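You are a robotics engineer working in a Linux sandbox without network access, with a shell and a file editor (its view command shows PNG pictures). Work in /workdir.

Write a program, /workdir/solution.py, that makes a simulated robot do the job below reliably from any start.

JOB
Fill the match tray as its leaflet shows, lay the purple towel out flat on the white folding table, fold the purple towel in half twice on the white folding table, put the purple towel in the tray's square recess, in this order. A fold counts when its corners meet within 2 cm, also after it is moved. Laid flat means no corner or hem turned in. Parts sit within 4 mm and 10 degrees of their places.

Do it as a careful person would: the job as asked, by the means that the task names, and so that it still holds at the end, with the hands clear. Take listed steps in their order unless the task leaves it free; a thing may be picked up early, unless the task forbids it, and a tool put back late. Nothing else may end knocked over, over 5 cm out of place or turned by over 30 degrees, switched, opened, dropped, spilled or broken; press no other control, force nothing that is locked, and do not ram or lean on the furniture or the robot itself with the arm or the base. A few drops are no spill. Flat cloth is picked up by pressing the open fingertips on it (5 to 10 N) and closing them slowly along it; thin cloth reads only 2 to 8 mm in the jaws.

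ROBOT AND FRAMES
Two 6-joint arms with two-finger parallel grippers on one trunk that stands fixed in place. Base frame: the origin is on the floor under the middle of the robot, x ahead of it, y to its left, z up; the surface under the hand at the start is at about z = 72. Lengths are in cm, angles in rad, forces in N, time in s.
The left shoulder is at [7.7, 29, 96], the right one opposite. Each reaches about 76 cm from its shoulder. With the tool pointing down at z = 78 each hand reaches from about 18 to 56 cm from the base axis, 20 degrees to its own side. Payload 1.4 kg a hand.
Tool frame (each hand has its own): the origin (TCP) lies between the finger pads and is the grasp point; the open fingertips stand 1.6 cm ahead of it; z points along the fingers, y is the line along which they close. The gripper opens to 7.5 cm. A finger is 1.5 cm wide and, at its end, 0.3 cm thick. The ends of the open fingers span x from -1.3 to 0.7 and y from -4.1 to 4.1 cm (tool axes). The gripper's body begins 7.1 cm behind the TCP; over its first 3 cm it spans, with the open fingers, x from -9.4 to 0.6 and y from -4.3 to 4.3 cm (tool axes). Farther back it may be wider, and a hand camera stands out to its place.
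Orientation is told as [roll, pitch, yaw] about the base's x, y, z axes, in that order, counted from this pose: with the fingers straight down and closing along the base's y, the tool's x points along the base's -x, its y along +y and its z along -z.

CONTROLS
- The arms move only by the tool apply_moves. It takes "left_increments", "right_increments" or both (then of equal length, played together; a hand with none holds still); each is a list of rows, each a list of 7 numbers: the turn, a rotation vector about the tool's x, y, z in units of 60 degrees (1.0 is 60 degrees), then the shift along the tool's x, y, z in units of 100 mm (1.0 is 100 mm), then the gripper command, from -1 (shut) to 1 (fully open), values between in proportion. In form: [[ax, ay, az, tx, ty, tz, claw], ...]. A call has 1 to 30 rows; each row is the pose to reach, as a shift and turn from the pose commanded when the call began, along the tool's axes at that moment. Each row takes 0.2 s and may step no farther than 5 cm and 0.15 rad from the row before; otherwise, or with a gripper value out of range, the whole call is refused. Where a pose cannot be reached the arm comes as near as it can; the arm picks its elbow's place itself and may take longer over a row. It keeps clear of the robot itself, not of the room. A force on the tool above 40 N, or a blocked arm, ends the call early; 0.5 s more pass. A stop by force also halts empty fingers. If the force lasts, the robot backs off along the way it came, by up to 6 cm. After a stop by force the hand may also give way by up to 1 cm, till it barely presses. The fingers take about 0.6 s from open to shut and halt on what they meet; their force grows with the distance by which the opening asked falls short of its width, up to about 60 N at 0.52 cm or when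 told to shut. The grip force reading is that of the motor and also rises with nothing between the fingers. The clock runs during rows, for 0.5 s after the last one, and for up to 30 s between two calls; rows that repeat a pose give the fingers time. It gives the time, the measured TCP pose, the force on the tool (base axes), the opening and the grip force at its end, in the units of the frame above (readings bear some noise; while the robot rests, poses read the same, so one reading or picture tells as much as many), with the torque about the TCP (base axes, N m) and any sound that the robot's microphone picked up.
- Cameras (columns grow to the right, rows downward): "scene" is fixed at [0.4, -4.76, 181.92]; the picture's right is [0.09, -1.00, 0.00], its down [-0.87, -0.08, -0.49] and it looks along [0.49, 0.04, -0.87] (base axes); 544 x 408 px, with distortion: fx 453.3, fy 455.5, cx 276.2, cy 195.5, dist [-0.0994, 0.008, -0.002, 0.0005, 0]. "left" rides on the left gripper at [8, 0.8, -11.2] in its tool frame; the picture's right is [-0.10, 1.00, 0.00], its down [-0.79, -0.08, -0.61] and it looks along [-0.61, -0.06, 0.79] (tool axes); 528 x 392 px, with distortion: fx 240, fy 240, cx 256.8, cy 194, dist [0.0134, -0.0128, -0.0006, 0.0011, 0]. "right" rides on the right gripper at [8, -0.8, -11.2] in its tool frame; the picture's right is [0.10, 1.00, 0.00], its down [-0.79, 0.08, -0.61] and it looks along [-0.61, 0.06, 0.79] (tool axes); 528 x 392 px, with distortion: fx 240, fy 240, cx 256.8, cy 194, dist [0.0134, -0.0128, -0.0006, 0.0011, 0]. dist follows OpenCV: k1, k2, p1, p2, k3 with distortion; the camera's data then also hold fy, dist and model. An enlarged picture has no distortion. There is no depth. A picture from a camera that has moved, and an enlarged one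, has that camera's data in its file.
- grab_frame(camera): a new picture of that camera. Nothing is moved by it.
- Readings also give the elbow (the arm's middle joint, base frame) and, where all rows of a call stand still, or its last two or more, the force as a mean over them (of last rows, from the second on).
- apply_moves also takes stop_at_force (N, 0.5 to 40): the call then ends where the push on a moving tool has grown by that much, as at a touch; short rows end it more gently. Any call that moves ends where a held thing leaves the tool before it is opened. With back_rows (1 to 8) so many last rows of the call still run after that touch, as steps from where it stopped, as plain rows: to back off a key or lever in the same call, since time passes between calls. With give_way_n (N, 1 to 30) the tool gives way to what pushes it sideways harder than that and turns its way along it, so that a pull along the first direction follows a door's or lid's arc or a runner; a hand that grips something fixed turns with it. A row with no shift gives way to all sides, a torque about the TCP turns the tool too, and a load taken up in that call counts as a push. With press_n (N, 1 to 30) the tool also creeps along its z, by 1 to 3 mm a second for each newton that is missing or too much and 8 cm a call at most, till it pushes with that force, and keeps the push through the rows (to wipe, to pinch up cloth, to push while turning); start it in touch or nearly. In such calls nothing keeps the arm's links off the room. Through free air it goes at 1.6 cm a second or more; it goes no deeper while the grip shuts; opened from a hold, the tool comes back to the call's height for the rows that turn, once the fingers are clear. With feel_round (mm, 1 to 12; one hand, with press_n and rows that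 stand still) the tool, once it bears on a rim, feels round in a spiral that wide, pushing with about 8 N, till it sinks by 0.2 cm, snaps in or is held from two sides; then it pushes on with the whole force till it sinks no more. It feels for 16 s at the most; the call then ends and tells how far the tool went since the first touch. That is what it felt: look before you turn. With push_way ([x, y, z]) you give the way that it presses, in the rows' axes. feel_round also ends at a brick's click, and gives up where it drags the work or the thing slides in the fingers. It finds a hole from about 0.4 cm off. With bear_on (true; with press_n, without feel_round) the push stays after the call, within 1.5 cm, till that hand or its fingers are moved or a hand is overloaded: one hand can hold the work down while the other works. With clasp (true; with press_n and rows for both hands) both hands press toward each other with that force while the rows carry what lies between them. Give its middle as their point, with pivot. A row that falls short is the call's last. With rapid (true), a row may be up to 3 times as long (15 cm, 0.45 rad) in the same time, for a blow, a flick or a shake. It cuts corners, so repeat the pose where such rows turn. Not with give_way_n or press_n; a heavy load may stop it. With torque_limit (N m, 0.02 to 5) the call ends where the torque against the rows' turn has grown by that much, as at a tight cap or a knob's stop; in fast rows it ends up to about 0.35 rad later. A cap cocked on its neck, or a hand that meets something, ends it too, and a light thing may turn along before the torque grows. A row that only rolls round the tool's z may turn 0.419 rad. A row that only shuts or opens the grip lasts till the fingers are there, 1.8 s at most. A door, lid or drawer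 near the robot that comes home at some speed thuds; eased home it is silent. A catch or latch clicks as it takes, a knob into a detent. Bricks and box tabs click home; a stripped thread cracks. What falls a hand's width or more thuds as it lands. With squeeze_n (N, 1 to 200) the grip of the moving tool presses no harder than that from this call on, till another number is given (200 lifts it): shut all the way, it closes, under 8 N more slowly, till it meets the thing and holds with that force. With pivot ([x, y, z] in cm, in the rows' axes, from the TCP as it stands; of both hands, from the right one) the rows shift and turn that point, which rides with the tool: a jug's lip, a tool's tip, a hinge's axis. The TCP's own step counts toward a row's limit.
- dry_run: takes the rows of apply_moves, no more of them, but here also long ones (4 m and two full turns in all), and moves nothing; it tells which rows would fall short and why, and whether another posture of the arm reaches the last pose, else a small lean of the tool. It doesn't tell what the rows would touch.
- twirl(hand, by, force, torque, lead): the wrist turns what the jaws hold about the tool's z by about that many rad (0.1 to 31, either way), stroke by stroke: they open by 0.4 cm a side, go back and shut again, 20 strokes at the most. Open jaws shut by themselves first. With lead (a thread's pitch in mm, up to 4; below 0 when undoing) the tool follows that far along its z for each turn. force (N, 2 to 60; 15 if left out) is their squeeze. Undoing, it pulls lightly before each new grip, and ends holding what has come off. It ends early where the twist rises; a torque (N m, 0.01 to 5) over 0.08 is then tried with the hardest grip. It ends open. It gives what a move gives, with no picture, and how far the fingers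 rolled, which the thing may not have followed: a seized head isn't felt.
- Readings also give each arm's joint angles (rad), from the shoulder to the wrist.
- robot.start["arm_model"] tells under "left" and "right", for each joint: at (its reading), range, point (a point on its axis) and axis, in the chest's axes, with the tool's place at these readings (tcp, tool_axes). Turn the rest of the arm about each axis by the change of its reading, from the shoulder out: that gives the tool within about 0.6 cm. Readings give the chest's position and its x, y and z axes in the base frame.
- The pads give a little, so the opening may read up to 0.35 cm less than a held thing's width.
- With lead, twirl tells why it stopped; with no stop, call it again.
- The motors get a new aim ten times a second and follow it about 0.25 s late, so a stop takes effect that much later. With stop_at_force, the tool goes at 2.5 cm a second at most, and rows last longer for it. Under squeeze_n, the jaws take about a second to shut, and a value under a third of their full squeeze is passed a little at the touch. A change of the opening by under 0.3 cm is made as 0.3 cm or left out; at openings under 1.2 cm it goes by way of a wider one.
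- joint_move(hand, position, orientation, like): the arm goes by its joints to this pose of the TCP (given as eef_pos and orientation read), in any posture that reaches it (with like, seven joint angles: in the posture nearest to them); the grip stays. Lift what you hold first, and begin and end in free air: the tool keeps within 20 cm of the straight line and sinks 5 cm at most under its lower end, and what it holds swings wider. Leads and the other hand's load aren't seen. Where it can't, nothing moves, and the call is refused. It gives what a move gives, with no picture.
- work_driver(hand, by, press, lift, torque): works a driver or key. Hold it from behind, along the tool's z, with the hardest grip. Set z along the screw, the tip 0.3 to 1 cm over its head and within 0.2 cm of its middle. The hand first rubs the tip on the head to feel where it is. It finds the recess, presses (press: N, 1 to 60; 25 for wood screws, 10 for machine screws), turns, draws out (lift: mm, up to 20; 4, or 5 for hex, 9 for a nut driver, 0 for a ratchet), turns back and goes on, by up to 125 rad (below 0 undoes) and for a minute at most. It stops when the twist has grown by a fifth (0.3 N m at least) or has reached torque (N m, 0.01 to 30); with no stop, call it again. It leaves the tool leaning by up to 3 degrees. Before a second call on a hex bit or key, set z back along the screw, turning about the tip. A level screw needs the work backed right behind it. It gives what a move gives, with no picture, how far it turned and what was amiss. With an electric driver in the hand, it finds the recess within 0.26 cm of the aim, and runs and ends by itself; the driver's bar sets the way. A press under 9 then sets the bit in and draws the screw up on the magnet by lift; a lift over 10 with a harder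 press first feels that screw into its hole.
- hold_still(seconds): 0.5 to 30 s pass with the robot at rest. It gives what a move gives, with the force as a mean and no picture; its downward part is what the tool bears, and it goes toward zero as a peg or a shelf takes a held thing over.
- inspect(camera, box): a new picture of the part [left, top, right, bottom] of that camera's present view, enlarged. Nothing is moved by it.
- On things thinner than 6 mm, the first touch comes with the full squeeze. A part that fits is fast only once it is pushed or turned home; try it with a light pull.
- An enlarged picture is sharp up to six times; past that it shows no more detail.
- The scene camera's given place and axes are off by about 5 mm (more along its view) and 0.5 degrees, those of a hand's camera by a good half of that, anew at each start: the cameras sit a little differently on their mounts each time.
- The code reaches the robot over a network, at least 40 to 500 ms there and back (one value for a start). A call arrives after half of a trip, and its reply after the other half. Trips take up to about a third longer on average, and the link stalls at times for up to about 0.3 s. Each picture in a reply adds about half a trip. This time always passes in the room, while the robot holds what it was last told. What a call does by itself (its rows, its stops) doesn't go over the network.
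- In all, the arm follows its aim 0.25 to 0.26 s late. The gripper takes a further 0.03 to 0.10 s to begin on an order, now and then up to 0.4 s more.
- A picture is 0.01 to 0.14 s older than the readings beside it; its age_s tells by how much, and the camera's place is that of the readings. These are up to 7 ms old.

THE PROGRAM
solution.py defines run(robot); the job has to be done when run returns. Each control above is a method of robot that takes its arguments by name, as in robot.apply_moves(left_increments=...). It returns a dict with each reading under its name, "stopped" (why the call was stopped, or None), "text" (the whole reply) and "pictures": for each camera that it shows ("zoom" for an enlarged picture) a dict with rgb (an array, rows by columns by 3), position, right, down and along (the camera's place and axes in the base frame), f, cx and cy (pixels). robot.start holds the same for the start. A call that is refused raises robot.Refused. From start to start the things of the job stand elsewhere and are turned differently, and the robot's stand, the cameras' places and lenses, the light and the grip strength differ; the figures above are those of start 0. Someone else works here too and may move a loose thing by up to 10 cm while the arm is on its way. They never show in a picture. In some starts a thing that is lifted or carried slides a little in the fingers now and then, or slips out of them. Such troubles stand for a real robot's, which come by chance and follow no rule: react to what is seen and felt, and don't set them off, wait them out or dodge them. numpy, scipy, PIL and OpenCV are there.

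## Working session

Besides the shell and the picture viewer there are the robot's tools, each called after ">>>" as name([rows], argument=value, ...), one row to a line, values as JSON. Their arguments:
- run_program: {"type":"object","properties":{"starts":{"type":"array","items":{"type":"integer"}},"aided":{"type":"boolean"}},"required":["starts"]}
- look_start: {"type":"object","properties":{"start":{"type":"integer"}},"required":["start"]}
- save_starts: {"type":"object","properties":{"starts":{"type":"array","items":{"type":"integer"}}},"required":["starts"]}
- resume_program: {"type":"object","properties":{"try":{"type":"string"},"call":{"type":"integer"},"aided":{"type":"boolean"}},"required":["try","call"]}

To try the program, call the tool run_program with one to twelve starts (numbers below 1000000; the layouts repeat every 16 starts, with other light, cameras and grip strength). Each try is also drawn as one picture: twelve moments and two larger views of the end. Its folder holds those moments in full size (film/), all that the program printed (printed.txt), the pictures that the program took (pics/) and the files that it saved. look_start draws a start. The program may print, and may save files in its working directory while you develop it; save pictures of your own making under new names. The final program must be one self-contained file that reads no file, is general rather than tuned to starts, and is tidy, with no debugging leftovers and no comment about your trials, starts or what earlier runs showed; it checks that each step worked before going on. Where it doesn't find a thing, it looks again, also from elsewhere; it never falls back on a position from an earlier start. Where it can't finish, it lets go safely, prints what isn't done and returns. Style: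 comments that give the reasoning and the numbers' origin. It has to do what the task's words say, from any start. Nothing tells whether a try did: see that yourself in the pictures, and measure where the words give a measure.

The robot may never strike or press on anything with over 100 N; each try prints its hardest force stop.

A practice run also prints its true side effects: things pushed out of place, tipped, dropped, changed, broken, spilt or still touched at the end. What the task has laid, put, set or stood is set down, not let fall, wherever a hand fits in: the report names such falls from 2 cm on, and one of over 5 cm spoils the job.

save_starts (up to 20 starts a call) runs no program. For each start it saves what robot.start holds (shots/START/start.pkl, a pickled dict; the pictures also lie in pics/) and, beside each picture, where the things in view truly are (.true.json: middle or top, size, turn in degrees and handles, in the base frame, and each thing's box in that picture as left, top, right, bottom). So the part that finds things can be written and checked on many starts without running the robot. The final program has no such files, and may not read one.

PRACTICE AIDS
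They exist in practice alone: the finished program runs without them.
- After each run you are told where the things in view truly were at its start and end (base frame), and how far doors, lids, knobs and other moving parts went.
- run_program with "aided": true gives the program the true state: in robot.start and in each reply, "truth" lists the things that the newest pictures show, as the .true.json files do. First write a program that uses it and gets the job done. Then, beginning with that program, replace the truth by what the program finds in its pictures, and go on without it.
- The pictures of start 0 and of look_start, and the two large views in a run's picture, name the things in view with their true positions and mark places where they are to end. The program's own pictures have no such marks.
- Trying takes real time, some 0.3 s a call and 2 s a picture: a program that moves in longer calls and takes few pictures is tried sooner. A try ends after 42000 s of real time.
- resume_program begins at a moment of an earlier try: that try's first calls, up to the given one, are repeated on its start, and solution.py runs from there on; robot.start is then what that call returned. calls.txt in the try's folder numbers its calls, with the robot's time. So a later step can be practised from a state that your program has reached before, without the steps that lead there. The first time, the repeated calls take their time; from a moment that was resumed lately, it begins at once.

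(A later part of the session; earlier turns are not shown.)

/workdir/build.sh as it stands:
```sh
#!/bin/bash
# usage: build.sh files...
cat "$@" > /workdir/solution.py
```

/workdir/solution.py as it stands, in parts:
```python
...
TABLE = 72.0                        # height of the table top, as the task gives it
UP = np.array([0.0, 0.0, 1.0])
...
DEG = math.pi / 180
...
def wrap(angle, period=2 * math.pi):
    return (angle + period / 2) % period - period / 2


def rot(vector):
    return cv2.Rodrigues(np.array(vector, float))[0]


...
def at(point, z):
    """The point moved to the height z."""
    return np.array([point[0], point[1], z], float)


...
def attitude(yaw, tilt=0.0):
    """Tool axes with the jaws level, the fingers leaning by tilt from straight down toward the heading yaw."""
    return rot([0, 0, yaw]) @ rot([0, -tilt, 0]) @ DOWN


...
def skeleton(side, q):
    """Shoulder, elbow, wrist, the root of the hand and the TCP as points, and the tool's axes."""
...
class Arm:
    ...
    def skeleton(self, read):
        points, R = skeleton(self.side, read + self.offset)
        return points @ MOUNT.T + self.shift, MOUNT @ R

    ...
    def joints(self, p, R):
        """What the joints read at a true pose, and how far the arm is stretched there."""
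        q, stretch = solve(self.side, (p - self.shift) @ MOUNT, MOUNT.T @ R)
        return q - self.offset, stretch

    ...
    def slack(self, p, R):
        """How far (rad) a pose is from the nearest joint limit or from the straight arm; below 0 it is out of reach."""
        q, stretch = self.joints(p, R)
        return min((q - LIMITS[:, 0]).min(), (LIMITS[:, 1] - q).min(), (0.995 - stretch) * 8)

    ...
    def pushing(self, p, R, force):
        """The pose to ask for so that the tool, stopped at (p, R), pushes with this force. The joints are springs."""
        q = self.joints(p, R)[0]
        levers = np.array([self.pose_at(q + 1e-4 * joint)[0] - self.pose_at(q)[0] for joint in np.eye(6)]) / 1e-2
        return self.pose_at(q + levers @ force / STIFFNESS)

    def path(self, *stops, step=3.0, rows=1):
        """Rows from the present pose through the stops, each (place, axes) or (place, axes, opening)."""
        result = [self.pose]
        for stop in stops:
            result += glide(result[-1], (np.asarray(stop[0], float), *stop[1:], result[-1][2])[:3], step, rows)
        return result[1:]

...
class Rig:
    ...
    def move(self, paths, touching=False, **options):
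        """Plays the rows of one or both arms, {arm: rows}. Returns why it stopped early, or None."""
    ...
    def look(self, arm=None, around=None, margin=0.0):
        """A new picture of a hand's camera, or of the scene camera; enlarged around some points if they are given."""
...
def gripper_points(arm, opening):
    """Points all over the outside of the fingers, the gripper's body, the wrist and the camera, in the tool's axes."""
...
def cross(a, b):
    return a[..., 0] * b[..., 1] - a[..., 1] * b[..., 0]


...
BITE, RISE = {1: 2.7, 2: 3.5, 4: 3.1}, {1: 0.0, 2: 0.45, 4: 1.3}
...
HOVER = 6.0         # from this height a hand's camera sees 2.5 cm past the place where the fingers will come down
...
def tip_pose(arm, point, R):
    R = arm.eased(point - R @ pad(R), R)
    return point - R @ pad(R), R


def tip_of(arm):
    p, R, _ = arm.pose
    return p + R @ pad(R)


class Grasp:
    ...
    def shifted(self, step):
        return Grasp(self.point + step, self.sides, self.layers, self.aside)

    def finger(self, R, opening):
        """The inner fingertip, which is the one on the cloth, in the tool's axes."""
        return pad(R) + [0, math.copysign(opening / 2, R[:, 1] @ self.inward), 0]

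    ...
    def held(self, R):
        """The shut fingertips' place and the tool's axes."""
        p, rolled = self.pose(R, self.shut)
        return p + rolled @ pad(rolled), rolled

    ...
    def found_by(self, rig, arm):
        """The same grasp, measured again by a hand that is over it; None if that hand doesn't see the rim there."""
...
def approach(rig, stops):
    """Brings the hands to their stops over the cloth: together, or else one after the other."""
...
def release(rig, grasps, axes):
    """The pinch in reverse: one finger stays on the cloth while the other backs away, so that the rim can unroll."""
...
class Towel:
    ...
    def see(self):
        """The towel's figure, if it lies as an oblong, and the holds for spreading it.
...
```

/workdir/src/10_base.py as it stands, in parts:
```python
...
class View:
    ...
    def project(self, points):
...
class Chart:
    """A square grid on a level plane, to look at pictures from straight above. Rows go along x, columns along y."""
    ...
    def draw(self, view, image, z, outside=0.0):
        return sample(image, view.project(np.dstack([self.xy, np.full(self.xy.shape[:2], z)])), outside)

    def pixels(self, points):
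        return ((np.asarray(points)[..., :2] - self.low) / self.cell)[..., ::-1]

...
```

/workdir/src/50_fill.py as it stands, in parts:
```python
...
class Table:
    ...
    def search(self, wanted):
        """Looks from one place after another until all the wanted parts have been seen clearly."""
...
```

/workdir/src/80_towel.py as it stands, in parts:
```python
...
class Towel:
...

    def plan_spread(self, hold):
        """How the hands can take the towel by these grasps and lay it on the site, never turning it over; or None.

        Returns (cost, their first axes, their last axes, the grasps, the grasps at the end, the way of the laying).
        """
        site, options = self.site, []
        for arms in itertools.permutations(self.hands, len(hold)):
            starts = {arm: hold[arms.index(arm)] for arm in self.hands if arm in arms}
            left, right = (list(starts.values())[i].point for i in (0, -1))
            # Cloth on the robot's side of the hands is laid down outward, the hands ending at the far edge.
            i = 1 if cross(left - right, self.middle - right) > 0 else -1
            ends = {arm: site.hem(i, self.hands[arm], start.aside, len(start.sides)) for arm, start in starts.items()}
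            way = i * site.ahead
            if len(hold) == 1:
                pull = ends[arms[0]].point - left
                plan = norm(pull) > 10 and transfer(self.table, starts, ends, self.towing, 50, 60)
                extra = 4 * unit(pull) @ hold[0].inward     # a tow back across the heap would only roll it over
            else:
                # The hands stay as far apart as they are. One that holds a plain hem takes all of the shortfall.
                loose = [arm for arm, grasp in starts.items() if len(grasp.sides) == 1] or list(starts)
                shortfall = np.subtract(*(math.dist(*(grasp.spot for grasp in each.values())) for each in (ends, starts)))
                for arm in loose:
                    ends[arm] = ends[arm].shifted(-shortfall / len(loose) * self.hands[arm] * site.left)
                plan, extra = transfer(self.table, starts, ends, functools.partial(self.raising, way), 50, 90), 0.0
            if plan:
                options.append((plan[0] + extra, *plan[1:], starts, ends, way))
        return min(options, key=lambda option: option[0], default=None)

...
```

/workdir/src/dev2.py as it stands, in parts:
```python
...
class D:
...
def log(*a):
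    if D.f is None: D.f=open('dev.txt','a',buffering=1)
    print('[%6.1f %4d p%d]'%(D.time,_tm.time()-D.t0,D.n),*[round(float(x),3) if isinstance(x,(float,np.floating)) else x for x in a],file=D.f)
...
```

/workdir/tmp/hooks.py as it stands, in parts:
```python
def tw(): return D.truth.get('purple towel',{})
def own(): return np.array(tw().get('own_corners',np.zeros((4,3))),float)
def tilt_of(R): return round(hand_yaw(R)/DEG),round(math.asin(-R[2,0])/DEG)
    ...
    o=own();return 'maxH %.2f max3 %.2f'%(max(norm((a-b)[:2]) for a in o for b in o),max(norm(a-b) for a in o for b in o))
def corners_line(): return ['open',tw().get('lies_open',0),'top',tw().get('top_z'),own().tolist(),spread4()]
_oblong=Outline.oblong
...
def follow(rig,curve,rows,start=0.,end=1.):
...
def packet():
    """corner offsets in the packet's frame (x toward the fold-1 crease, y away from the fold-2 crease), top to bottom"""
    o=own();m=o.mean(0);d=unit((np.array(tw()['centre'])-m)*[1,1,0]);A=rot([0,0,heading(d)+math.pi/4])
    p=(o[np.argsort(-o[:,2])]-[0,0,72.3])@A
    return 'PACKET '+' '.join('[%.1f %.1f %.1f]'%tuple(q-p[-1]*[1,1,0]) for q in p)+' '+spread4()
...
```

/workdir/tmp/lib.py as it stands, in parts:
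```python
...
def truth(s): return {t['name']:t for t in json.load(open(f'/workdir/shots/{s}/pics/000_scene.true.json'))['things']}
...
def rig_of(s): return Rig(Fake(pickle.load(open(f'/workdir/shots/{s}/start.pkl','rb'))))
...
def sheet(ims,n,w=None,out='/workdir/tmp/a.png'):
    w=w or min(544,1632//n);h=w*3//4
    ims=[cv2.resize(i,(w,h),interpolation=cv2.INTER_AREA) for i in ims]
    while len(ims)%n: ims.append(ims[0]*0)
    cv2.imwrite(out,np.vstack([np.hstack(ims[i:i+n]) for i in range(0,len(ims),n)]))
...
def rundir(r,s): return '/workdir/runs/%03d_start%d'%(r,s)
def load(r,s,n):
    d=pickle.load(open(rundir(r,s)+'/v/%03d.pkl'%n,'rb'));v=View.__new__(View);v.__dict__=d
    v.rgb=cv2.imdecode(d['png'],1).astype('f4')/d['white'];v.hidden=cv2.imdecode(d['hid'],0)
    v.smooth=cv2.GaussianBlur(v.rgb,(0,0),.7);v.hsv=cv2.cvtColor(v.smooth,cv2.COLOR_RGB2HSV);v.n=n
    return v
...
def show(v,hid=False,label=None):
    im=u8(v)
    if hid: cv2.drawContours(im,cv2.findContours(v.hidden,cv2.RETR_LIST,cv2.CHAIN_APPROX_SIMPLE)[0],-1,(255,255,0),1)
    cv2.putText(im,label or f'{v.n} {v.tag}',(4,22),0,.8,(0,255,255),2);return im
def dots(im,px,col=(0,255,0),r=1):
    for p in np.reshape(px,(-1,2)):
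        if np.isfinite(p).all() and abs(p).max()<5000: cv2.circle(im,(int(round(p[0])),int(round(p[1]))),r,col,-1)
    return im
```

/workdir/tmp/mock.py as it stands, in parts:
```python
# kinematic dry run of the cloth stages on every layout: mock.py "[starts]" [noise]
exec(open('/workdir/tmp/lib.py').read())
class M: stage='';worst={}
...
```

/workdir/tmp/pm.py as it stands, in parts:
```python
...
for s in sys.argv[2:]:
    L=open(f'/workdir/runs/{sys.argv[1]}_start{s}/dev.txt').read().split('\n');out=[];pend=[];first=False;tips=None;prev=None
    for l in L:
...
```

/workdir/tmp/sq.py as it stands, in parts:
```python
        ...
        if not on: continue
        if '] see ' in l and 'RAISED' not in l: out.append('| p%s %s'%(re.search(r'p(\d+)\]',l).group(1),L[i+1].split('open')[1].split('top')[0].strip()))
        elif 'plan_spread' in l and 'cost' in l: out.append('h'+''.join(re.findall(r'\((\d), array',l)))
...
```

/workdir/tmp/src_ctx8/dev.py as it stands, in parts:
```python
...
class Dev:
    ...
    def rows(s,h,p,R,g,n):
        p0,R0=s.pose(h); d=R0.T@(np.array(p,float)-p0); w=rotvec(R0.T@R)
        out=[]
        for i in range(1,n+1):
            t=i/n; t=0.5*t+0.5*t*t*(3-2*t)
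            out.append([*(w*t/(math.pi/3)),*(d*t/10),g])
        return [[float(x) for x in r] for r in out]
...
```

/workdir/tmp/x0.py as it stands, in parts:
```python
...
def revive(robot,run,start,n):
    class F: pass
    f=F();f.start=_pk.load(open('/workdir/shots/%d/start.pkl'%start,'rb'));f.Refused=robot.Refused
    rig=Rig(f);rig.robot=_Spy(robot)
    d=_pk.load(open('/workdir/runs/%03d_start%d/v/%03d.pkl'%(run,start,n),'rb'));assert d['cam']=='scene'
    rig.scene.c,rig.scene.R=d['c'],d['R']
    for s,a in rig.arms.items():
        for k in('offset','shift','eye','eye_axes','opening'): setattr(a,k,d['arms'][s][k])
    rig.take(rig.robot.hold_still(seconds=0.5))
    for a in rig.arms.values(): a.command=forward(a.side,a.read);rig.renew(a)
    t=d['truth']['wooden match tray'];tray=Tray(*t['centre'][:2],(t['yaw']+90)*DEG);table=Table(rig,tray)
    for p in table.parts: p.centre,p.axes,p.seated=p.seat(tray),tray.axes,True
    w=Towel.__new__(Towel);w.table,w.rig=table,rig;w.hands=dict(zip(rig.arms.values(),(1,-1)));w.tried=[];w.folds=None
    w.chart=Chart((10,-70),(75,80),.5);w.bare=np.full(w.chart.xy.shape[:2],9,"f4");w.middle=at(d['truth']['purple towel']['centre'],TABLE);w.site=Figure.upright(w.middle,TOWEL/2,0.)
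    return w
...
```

View /workdir/tmp/a.png

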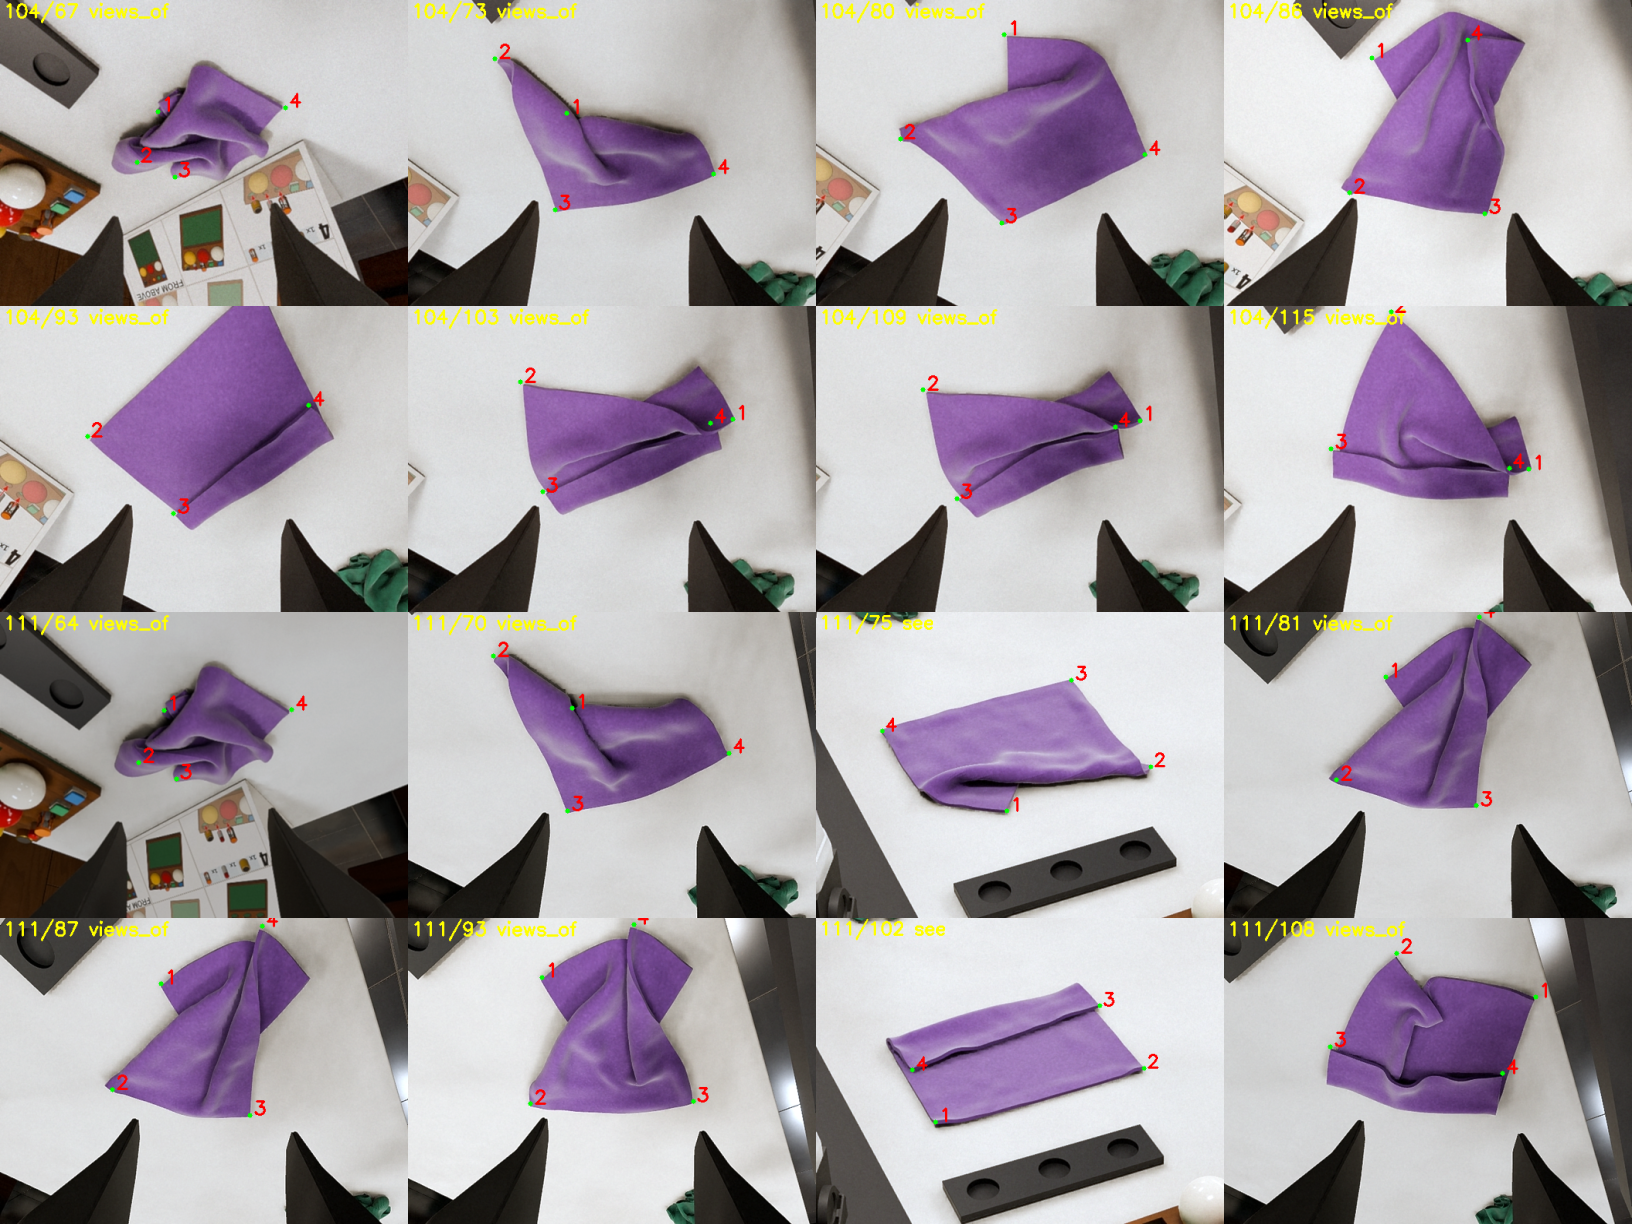

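```bash
cd /workdir; cat > tmp/top.py <<'EOF'
# top.py RUN starts... : each round as a top-down chart (x up, y left) with true corners and the pinch places
exec(open('/workdir/tmp/lib.py').read())
import re
run=int(sys.argv[1]);rows=[];N=int(sys.argv[2]);S=200
for s in map(int,sys.argv[3:]):
    L=open(rundir(run,s)+'/dev.txt').read().split('\n');ims=[];cur=None
    for i,l in enumerate(L):
        if '] see ' in l and 'RAISED' not in l and 'folds None' in l:
            n=int(re.search(r'p(\d+)\]',l)[1])-1;v=load(run,s,n);t=v.truth['purple towel']
            m=np.array(t['centre']);ch=Chart(m-21,m+21,42/S);im=ch.draw(v,v.rgb,72.6)[:S,:S]
            im=np.clip(im[::-1,::-1,::-1]*235,0,255).astype('u1').copy();P=lambda p,ch=ch:(S-1-ch.pixels(np.array(p))).astype(int).tolist()
            for k,c in enumerate(t['own_corners']): cv2.circle(im,P(c),2,(0,255,0),-1);cv2.putText(im,str(k+1),P(c),0,.45,(0,0,255),1)
            cv2.putText(im,'%d/%d %.2f y%.0f'%(s,n,t['lies_open'],m[1]),(2,12),0,.42,(0,0,0),1);ims.append(im);cur=(im,P)
        elif '] see ' in l: cur=None
        elif ' pinch [' in l and cur:
            for side,gap,tip in re.findall(r"\('(\w+)', \(.*?\), 'gap', ([\d.]+), 'tip', array\((\[.*?\])\)",l):
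                p=cur[1](eval(tip));cv2.circle(cur[0],p,4,(0,255,255) if side=='left' else (255,255,0),2);cv2.putText(cur[0],gap,(p[0]-14,p[1]+16),0,.38,(0,90,0),1)
        elif cur and 'plan_spread' in l and 'cost' in l: cv2.putText(cur[0],'way'+re.search(r"'way', np.float64\((.*?)\)",l)[1],(2,S-4),0,.4,(0,0,0),1)
        elif cur and 'spread RAISED' in l: cv2.putText(cur[0],'X',(S-20,S-4),0,.7,(0,0,255),2)
    rows+=ims
while len(rows)%N: rows.append(rows[0]*0)
cv2.imwrite('/workdir/tmp/a.png',np.vstack([np.hstack(rows[i:i+N]) for i in range(0,len(rows),N)]))
EOF
python3 tmp/top.py 24 8 96 97 99 103 105 106 107 108 110
```

```text
(no output)
```

View /workdir/tmp/a.png

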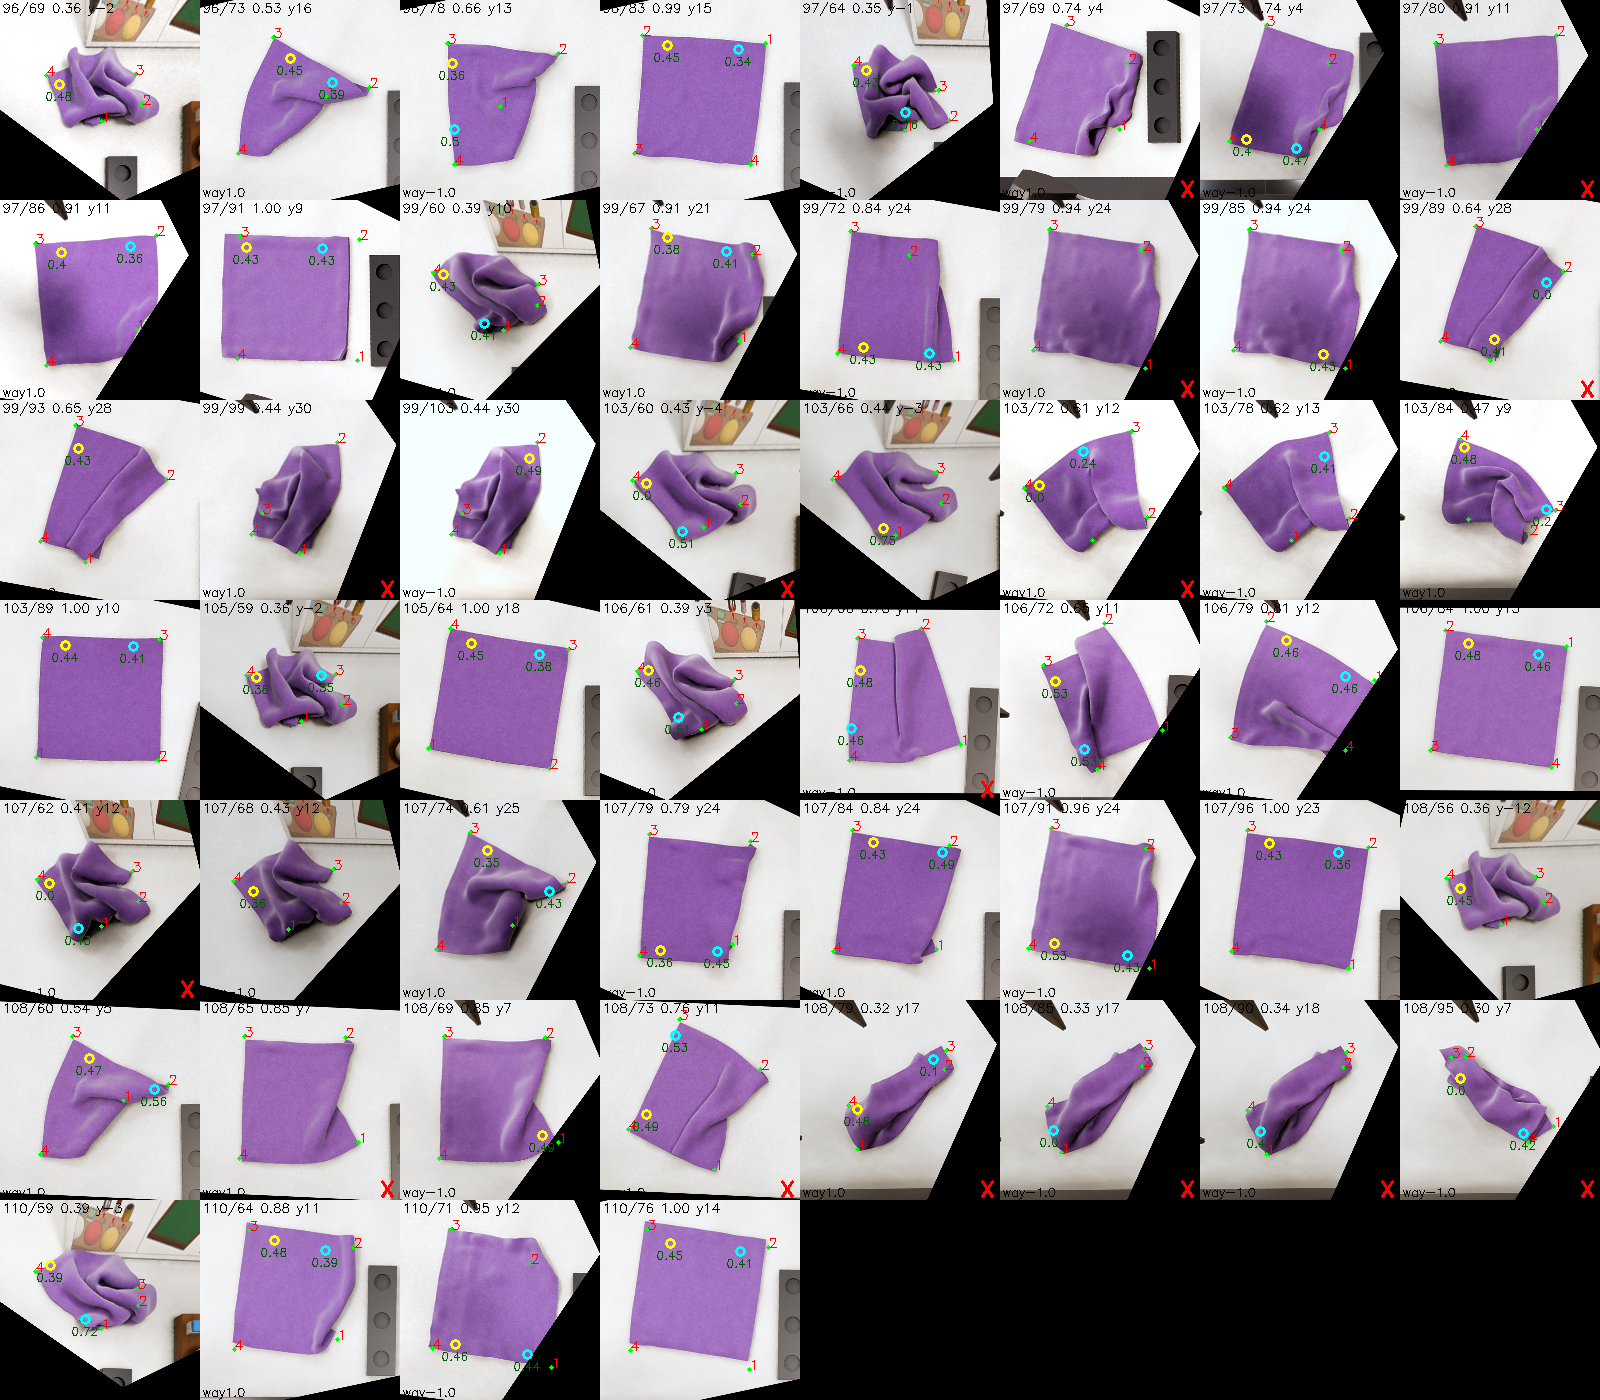

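```bash
cd /workdir; f(){ grep -nE "$2" runs/024_start$1/dev.txt | sed 's/array//g; s/np.float64//g' | cut -c1-${3:-230}; }; for s in 96 105 106 110 103 107; do echo "== $s"; awk '/fold True/{n++} n==2' runs/024_start$s/dev.txt | grep -E "pinch|found_by|follow|release" | sed 's/array//g; s/np.float64//g' | cut -c18-200 | tail -n +1 | head -11; done
```

```text
== 96
] found_by right [29.73 16.19 72.  ] [0.02 0.49 0.  ] to true [-0.75 11.21  1.2 ]
]        pinch r inner 2.80 z 2.80 outer -0.62 z 1.56 gap 3.64 F [ 0.3 -1.1  1.1]
]        pinch r inner 2.82 z 1.92 outer -0.60 z 0.67 gap 3.64 F [0.2 0.  1.5]
]        pinch r inner 2.75 z 1.15 outer -0.68 z -0.06 gap 3.64 F [ 0.7 -2.2 15.5]
]        pinch r inner 2.19 z 0.85 outer 1.40 z 0.41 gap 0.90 F [-1.19 -5.26 13.24]
] pinch [('right', (-2, 10), 'gap', 0.9, 'tip', ([36.38, 18.26, 72.64]), 'bite', ([6.46, 2.56, 0.  ]))]
] follow 6 [('r', ([35.87, 14.96, 76.17]), 'off', ([-0.33,  0.59, -0.33]), 0.84)]
] follow 30 [('r', ([ 33.33, -32.95,  73.8 ]), 'off', ([-0.03,  0.44,  0.1 ]), 0.84)]
]        release r inner 3.27 z 1.95 outer -0.94 z 0.60 gap 4.42 F [0.  0.3 0. ]
]        release r inner 3.10 z 7.81 outer -1.12 z 6.49 gap 4.42 F [ 0.  -0.8 -0.9]
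== 105
 found_by right [29.17 19.53 72.  ] [0.07 0.4  0.  ] to true [ 2.36 11.57  2.8 ]
        pinch r inner 3.02 z 2.98 outer -0.40 z 1.71 gap 3.65 F [ 1.9  1.1 -0.5]
        pinch r inner 3.10 z 2.20 outer -0.31 z 0.91 gap 3.65 F [ 0.2 -0.1  1.7]
        pinch r inner 2.74 z 1.08 outer -0.69 z -0.16 gap 3.65 F [-0.8 -3.4 15.9]
        pinch r inner 2.29 z 0.62 outer 1.60 z 0.23 gap 0.80 F [-0.58 -3.83 12.43]
 pinch [('right', (-10, 10), 'gap', 0.8, 'tip', ([35.47, 20.78, 72.44]), 'bite', ([6.33, 1.67, 0.  ]))]
 follow 6 [('r', ([34.75, 17.15, 76.16]), 'off', ([-0.06,  0.43, -0.34]), 0.77)]
 follow 30 [('r', ([ 32.82, -33.55,  73.76]), 'off', ([-0.22,  0.29,  0.06]), 0.77)]
        release r inner 3.25 z 1.76 outer -0.93 z 0.44 gap 4.38 F [ 1.8 -0.6 -0.2]
        release r inner 3.26 z 7.68 outer -0.92 z 6.37 gap 4.38 F [ 0.2 -0.5 -0.3]
== 106
] found_by right [29.13 14.72 72.  ] [0.09 0.63 0.  ] to true [ 1.78 11.45  2.8 ]
]        pinch r inner 3.15 z 2.84 outer -0.28 z 1.56 gap 3.66 F [-2.1 -2.7  0.5]
]        pinch r inner 3.17 z 1.90 outer -0.26 z 0.61 gap 3.66 F [-0.1 -0.4  0.1]
]        pinch r inner 2.94 z 1.21 outer -0.47 z -0.05 gap 3.63 F [ 0.8 -1.9 15.6]
]        pinch r inner 2.28 z 0.81 outer 1.50 z 0.37 gap 0.90 F [-1.19 -4.09 13.08]
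] pinch [('right', (-8, 10), 'gap', 0.9, 'tip', ([35.61, 16.34, 72.6 ]), 'bite', ([6.38, 2.09, 0.  ]))]
] follow 6 [('r', ([35.14, 13.23, 76.42]), 'off', ([ 0.05,  0.64, -0.08]), 0.83)]
] follow 30 [('r', ([ 32.51, -33.54,  73.78]), 'off', ([-0.06,  0.33,  0.08]), 0.83)]
]        release r inner 3.26 z 1.69 outer -0.89 z 0.33 gap 4.37 F [ 0.8  0.1 -0.5]
]        release r inner 3.06 z 7.78 outer -1.11 z 6.47 gap 4.37 F [ 0.7 -0.6 -1.5]
== 110
 found_by right [30.99 16.11 72.  ] [-0.03 -0.41  0.  ] to true [-0.56 11.6   2.  ]
        pinch r inner 3.10 z 3.09 outer -0.36 z 1.78 gap 3.70 F [-0.8 -0.4  0.2]
        pinch r inner 3.47 z 2.53 outer 0.02 z 1.19 gap 3.70 F [ 0.2 -0.2  1.2]
        pinch r inner 2.87 z 0.98 outer -0.60 z -0.28 gap 3.69 F [ 0.5 -1.2 11.9]
        pinch r inner 2.08 z 0.60 outer 1.12 z 0.07 gap 1.09 F [-0.78 -4.18 11.19]
 pinch [('right', (-5, 10), 'gap', 1.09, 'tip', ([37.02, 16.81, 72.35]), 'bite', ([6.16, 2.39, 0.  ]))]
 follow 6 [('r', ([36.39, 13.54, 76.36]), 'off', ([-0.27,  0.49, -0.14]), 0.95)]
 follow 30 [('r', ([ 32.62, -32.86,  73.74]), 'off', ([-0.17,  0.37,  0.04]), 0.92)]
        release r inner 3.33 z 1.81 outer -0.82 z 0.49 gap 4.36 F [ 1.7 -0.8 -0.5]
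        release r inner 3.26 z 7.68 outer -0.90 z 6.38 gap 4.36 F [ 0.6 -0.6 -1. ]
== 103
] found_by right [27.75  9.73 72.  ] [-0.41  0.98  0.  ] to true [ 0.36 11.39  0.3 ]
]        pinch r inner 2.81 z 3.07 outer -0.46 z 1.78 gap 3.71 F [-0.8 -0.7 -0.2]
]        pinch r inner 2.87 z 2.09 outer -0.41 z 0.81 gap 3.71 F [-0.3 -1.7  1.8]
]        pinch r inner 2.71 z 1.49 outer -0.53 z 0.22 gap 3.67 F [ 1.  -1.2 17.6]
]        pinch r inner 1.60 z 0.98 outer 0.91 z 0.58 gap 0.82 F [ 1.94 -2.61  8.36]
] pinch [('right', (20, 10), 'gap', 0.82, 'tip', ([33.01, 11.98, 72.79]), 'bite', ([5.12, 2.72, 0.  ]))]
] follow 6 [('r', ([32.69,  8.29, 76.48]), 'off', ([-0.13,  0.21, -0.02]), 0.48)]
] follow 30 [('r', ([ 26.14, -38.65,  73.93]), 'off', ([-0.2 ,  0.88,  0.23]), 0.44)]
]        release r inner 2.60 z 1.76 outer -0.63 z 0.41 gap 4.42 F [ 0.2 -1.5 -1.6]
]        release r inner 2.50 z 7.72 outer -0.74 z 6.41 gap 4.42 F [ 1.1 -0.6 -0.3]
== 107
] found_by right [29.42 24.64 72.  ] [0.01 0.52 0.  ] to true [ 1.87 11.74  2.4 ]
]        pinch r inner 2.84 z 3.18 outer -0.43 z 1.89 gap 3.71 F [-1.1 -2.   0.1]
]        pinch r inner 2.67 z 1.80 outer -0.60 z 0.53 gap 3.71 F [-0.8 -1.4  1.8]
]        pinch r inner 2.54 z 1.21 outer -0.72 z -0.03 gap 3.68 F [-1.2 -2.2 16.2]
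]        pinch r inner 2.54 z 0.64 outer 1.82 z 0.20 gap 0.88 F [-1.26 -4.9  13.01]
] pinch [('right', (14, 25), 'gap', 0.88, 'tip', ([35.31, 26.72, 72.42]), 'bite', ([5.18, 2.  , 0.  ]))]
] follow 6 [('r', ([34.68, 22.98, 76.16]), 'off', ([-0.04,  0.12, -0.34]), 0.81)]
] follow 30 [('r', ([ 25.67, -24.  ,  73.76]), 'off', ([-0.51,  0.34,  0.06]), 0.78)]
]        release r inner 2.60 z 1.73 outer -0.59 z 0.36 gap 4.38 F [-0.2 -0.8 -0.7]
]        release r inner 2.45 z 7.55 outer -0.74 z 6.21 gap 4.37 F [-0.8 -0.3 -0.6]
```

```bash
cd /workdir; python3 - <<'EOF'
exec(open('/workdir/tmp/lib.py').read())
ims=[]
for s in 96,105,110,107:
    V=[v for v in (load(24,s,n) for n in range(78,len(glob.glob(rundir(24,s)+'/v/*.pkl'))))]
    i=[k for k,v in enumerate(V) if v.tag.startswith('stow 6')][0]
    for v in V[i-1:i+2]+[V[i+3]]:
        im=show(v,label=f'{s}/{v.n} {v.tag}')
        for k,c in enumerate(v.truth['purple towel']['own_corners']): dots(im,v.project(np.array(c)),(0,255,0),3)
        ims.append(im)
sheet(ims,4)
EOF
```

```text
(no output)
```

View /workdir/tmp/a.png

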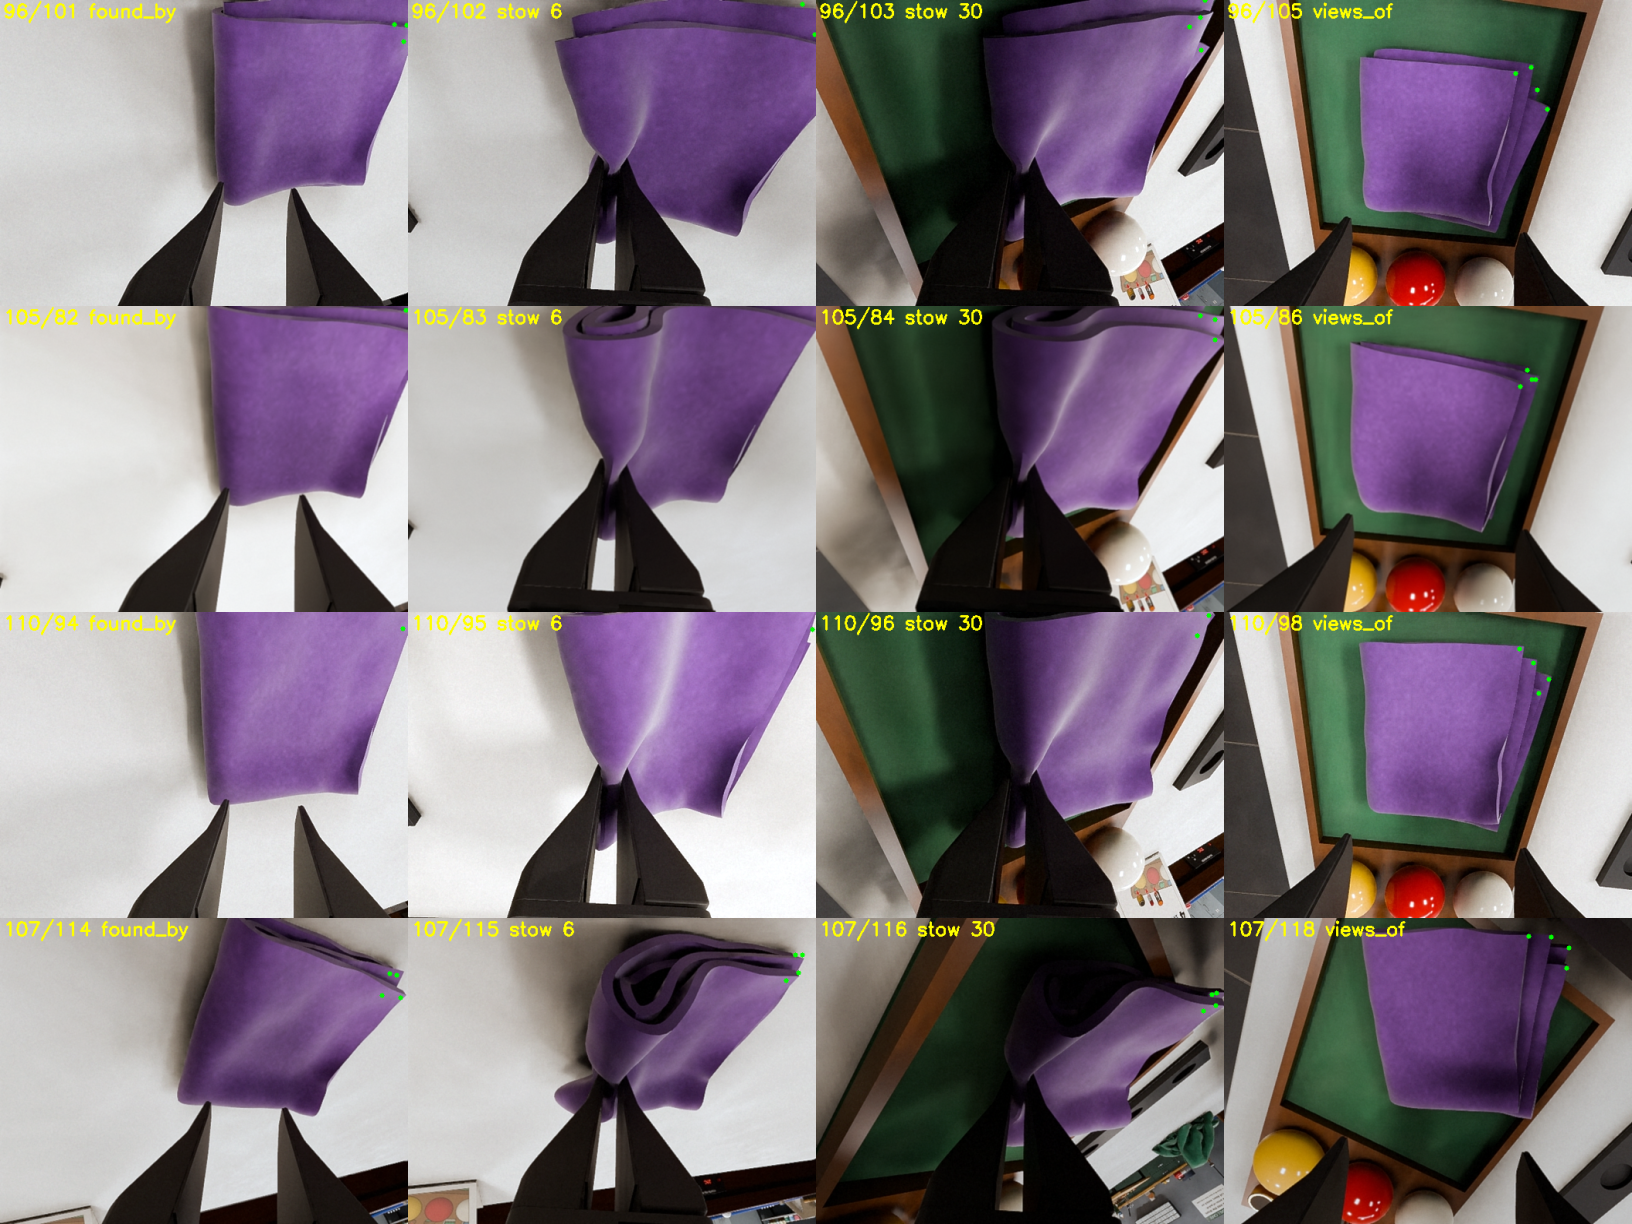

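```bash
cd /workdir
cat > tmp/x4.py <<'EOF'

def pk(label):
    D.rig.look();log('RES',label,packet(),'mid',np.array(tw()['centre']))
def scoop(rig,arm,g,roll,b):
    R0=attitude(g.yaw if abs(wrap(g.yaw))<1.6 else g.yaw+math.pi,10*DEG)
    approach(rig,{arm:(*g.pose(R0,g.wide,HOVER),g.wide)})
    g=g.found_by(rig,arm) or g
    way=g.inward;R=rot(roll*np.cross(way,UP))@R0;w0=3.3/math.sin(roll)
    def pose(inside,opening,lift=0.):
        outer=g.rim+inside*way+(0.3+lift)*UP
        return outer-R@(g.finger(R0,opening)*[1,-1,1]),R
    def note(l):
        p,Q,_=arm.pose;fi=g.finger(R0,arm.gap);i,o=p+Q@fi-g.rim,p+Q@(fi*[1,-1,1])-g.rim
        log('      ',l,'inner %.2f z %.2f outer %.2f z %.2f gap %.2f'%(i@way,i[2],o@way,o[2],arm.gap),'F',arm.force)
    rig.move({arm:arm.path((*pose(-1.2,w0,3.5),w0),(*pose(-1.2,w0,0.6),w0),step=1.6)},touching=True);note('low')
    F=-3*UP+1.5*way
    rig.move({arm:[(*arm.pushing(*pose(-1.2,w0),-s*3*UP),w0) for s in(0,.5,1)]},touching=True);note('down')
    rig.move({arm:[(*arm.pushing(*pose(x,w0),F),w0) for x in np.linspace(-1.2,b-w0*math.cos(roll),6)]},touching=True);note('in');pk('   in')
    ops=[*np.linspace(w0,1.6,int((w0-1.6)/.33)+1)[1:],0.,0.,0.]
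    rig.move({arm:[(*arm.pushing(*pose(b-max(o,1.1)*math.cos(roll),max(o,1.1)),F-2*UP),o) for o in ops]},True,squeeze_n=200);note('shut')
    D.tag='scooped';rig.look(arm,[tip_of(arm)],8);D.tag='';log('RES    shut',packet())
    return g,R0
def cycle(rig,arm,g,roll,b,carry,step=3.0):
    g,R0=scoop(rig,arm,g,roll*DEG,b);way=g.inward;axis=np.cross(way,UP)
    end=g.shifted(-step*way);start=tip_of(arm);goal=end.held(R0)[0]
    def curve(t):
        r=np.interp(t,(0,.1,.5,.75,1),(roll,roll,carry,carry,30))*DEG
        xy=start+np.interp(t,(0,.2,.7,1),(0,-.15,.8,1))*(goal-start)
        return {arm:(at(xy,np.interp(t,(0,.3,.7,1),(start[2],TABLE+4.5,TABLE+4.5,goal[2]))),rot(r*axis)@R0)}
    try: follow(rig,curve,22)
    except Mishap: log('RES lost')
    gap=arm.gap
    release(rig,{arm:end},{arm:R0});pk('cycle roll %d b %.1f carry %d gap %.2f'%(roll,b,carry,gap))
    return end
def nudge(rig,arm,g,inside,depth,slide):
    R0=attitude(g.yaw if abs(wrap(g.yaw))<1.6 else g.yaw+math.pi,10*DEG);p=g.rim+inside*g.inward
    rig.move({arm:arm.path((*tip_pose(arm,at(p,TABLE+5),R0),3.0))})
    rig.move({arm:arm.path((*tip_pose(arm,at(p,TABLE+depth),R0),3.0),step=.7)},True);log('      nudge down',tip_of(arm)-p,arm.force)
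    q=p+slide*g.inward
    rig.move({arm:arm.path((*tip_pose(arm,at(q,TABLE+depth),R0),3.0),step=.4)},True);log('      nudge slid',tip_of(arm)-p,arm.force)
    rig.move({arm:arm.path((*tip_pose(arm,at(tip_of(arm),TABLE+6),R0),3.0),step=1.5)});pk('nudge inside %.1f depth %.1f slide %.1f'%(inside,depth,slide))
def experiment(robot):
    w=revive(robot,18,10,16);w.folds=2;rig=w.rig;arm=rig.arms['right']
    fig,_=w.see();pk('start');g=fig.side(-1,4)
    BITE[4]=2.2;g=g.shifted(0*UP)
    g=cycle(rig,arm,g,55,2.8,30)
    g=cycle(rig,arm,g,55,2.8,0)
    g=cycle(rig,arm,g,45,2.4,0)
    nudge(rig,arm,g,8,1.7,2.0)
    g=cycle(rig,arm,g.shifted(g.inward),60,3.4,15)
    print('ok')
EOF
./build.sh src/[1-9]0_*.py src/dev2.py tmp/hooks.py tmp/x0.py tmp/x4.py; python3 -c "import ast;ast.parse(open('/workdir/solution.py').read())"; python3 - <<'EOF'
exec(open('/workdir/tmp/lib.py').read())
rig=rig_of(10);arm=rig.arms['right']
for y in 25,15,5:
  for roll in 45,55,60:
    R0=attitude(-.14,10*DEG);R=rot(roll*DEG*np.cross([0,1,0],UP))@R0;p=np.array([35,y,72.9])-R@[0,0,1.6]
    pts=p+gripper_points(arm,1.2)@R.T
    print(y,roll,round(arm.slack(p,R),2),R[:,2],'low body',pts[gripper_points(arm,1.2)[:,2]<-4][:,2].min().round(2),arm.skeleton(arm.joints(p,R)[0])[0][1:4].round(0).tolist())
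EOF
```

```text
25 45 0.78 [ 0.17  0.68 -0.71] low body 75.16 [[21.0, -9.0, 107.0], [33.0, 8.0, 91.0], [36.0, 12.0, 86.0]]
25 55 0.72 [ 0.17  0.79 -0.58] low body 73.46 [[22.0, -9.0, 106.0], [33.0, 5.0, 88.0], [36.0, 10.0, 84.0]]
25 60 0.68 [ 0.17  0.84 -0.51] low body 72.47 [[22.0, -9.0, 106.0], [32.0, 4.0, 86.0], [36.0, 9.0, 82.0]]
15 45 0.89 [ 0.17  0.68 -0.71] low body 75.16 [[22.0, -13.0, 112.0], [33.0, -2.0, 92.0], [36.0, 2.0, 86.0]]
15 55 0.82 [ 0.17  0.79 -0.58] low body 73.46 [[23.0, -13.0, 110.0], [32.0, -4.0, 88.0], [36.0, -0.0, 84.0]]
15 60 0.77 [ 0.17  0.84 -0.51] low body 72.47 [[24.0, -13.0, 109.0], [32.0, -5.0, 86.0], [36.0, -1.0, 82.0]]
5 45 0.96 [ 0.17  0.68 -0.71] low body 75.16 [[23.0, -17.0, 114.0], [32.0, -11.0, 92.0], [36.0, -8.0, 86.0]]
5 55 0.84 [ 0.17  0.79 -0.58] low body 73.46 [[25.0, -17.0, 113.0], [32.0, -13.0, 89.0], [36.0, -10.0, 84.0]]
5 60 0.69 [ 0.17  0.84 -0.51] low body 72.47 [[26.0, -17.0, 111.0], [31.0, -14.0, 87.0], [36.0, -11.0, 82.0]]
```

```bash
cd /workdir; sed -i 's/g.shifted(g.inward),60,3.4,15/g.shifted(g.inward),57,3.8,15/' tmp/x4.py; ./build.sh src/[1-9]0_*.py src/dev2.py tmp/hooks.py tmp/x0.py tmp/x4.py
```

```text
(no output)
```

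>>> resume_program(try="018_start10", call=313, aided=true)

```text
start 10: the program ran to its end; ended at 689 s after 60 calls; force stops 1, the hardest at 40 N; side effects: none; picture: runs/025_start10/film.png
truly, at the start (base frame, cm): red match ball middle [24.1, -6.3, 75.8], turned -92.0 degrees; yellow match ball middle [41.2, 13.2, 75.1], turned -19.0 degrees; white match ball middle [37.2, 3.1, 75.1], turned -73.0 degrees; blue match chalk middle [23.8, -16.4, 73.3], turned -79.0 degrees; green match chalk middle [33.2, -16.3, 73.3], turned -79.0 degrees; sand shot timer middle [49.9, -14.5, 74.5], turned -73.0 degrees; capped tip pick middle [28.6, -14.6, 74.1], turned 87.0 degrees; round tip shaper middle [48.2, -7.0, 73.5], turned -84.0 degrees; purple towel middle [58.7, 3.3, 73.8], its own corners [[52.2, 2.7, 72.4], [57.7, -4.5, 72.4], [62.7, -4.2, 72.3], [64.5, 16.2, 72.7]], 39% lying open; white folding table top [54.0, 30.0, 72.0], turned -90.0 degrees; tray's square recess top [33.0, -29.9, 72.4], turned -90.0 degrees; black ball rest middle [32.1, -6.6, 72.6], turned -92.0 degrees; wooden match tray middle [39.5, -29.9, 72.9], turned -90.0 degrees; match tray leaflet middle [77.7, -20.5, 85.3], turned -89.0 degrees
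truly, at the end (base frame, cm): red match ball middle [46.3, -29.9, 75.9], turned 131.0 degrees; yellow match ball middle [46.3, -36.9, 75.9], turned -125.0 degrees; white match ball middle [46.3, -22.9, 75.9], turned -103.0 degrees; blue match chalk middle [53.2, -21.3, 73.7], turned -180.0 degrees; green match chalk middle [53.2, -25.9, 73.7], turned 90.0 degrees; sand shot timer middle [53.4, -30.1, 74.9], turned -133.0 degrees; capped tip pick middle [53.3, -34.1, 74.5], turned 134.0 degrees; round tip shaper middle [53.4, -38.3, 73.9], turned -28.0 degrees; purple towel middle [31.4, 6.4, 73.2], its own corners [[25.3, 11.6, 74.6], [25.2, 13.3, 73.0], [26.2, 13.1, 72.7], [25.4, 12.2, 72.7]], 26% lying open; white folding table top [54.0, 30.0, 72.0], turned -90.0 degrees; black ball rest middle [32.1, -6.6, 72.6], turned -92.0 degrees; green t-shirt middle [36.9, 62.0, 75.5], its own corners (two of the hem, then the upper outer ends) [[28.8, 62.5, 72.2], [36.4, 64.3, 72.1], [38.5, 52.2, 72.1], [30.8, 69.3, 72.3]], the middle of its top edge [46.1, 56.7, 72.2], 17% lying open; wooden match tray middle [39.5, -29.9, 72.9], turned -90.0 degrees
ok
```

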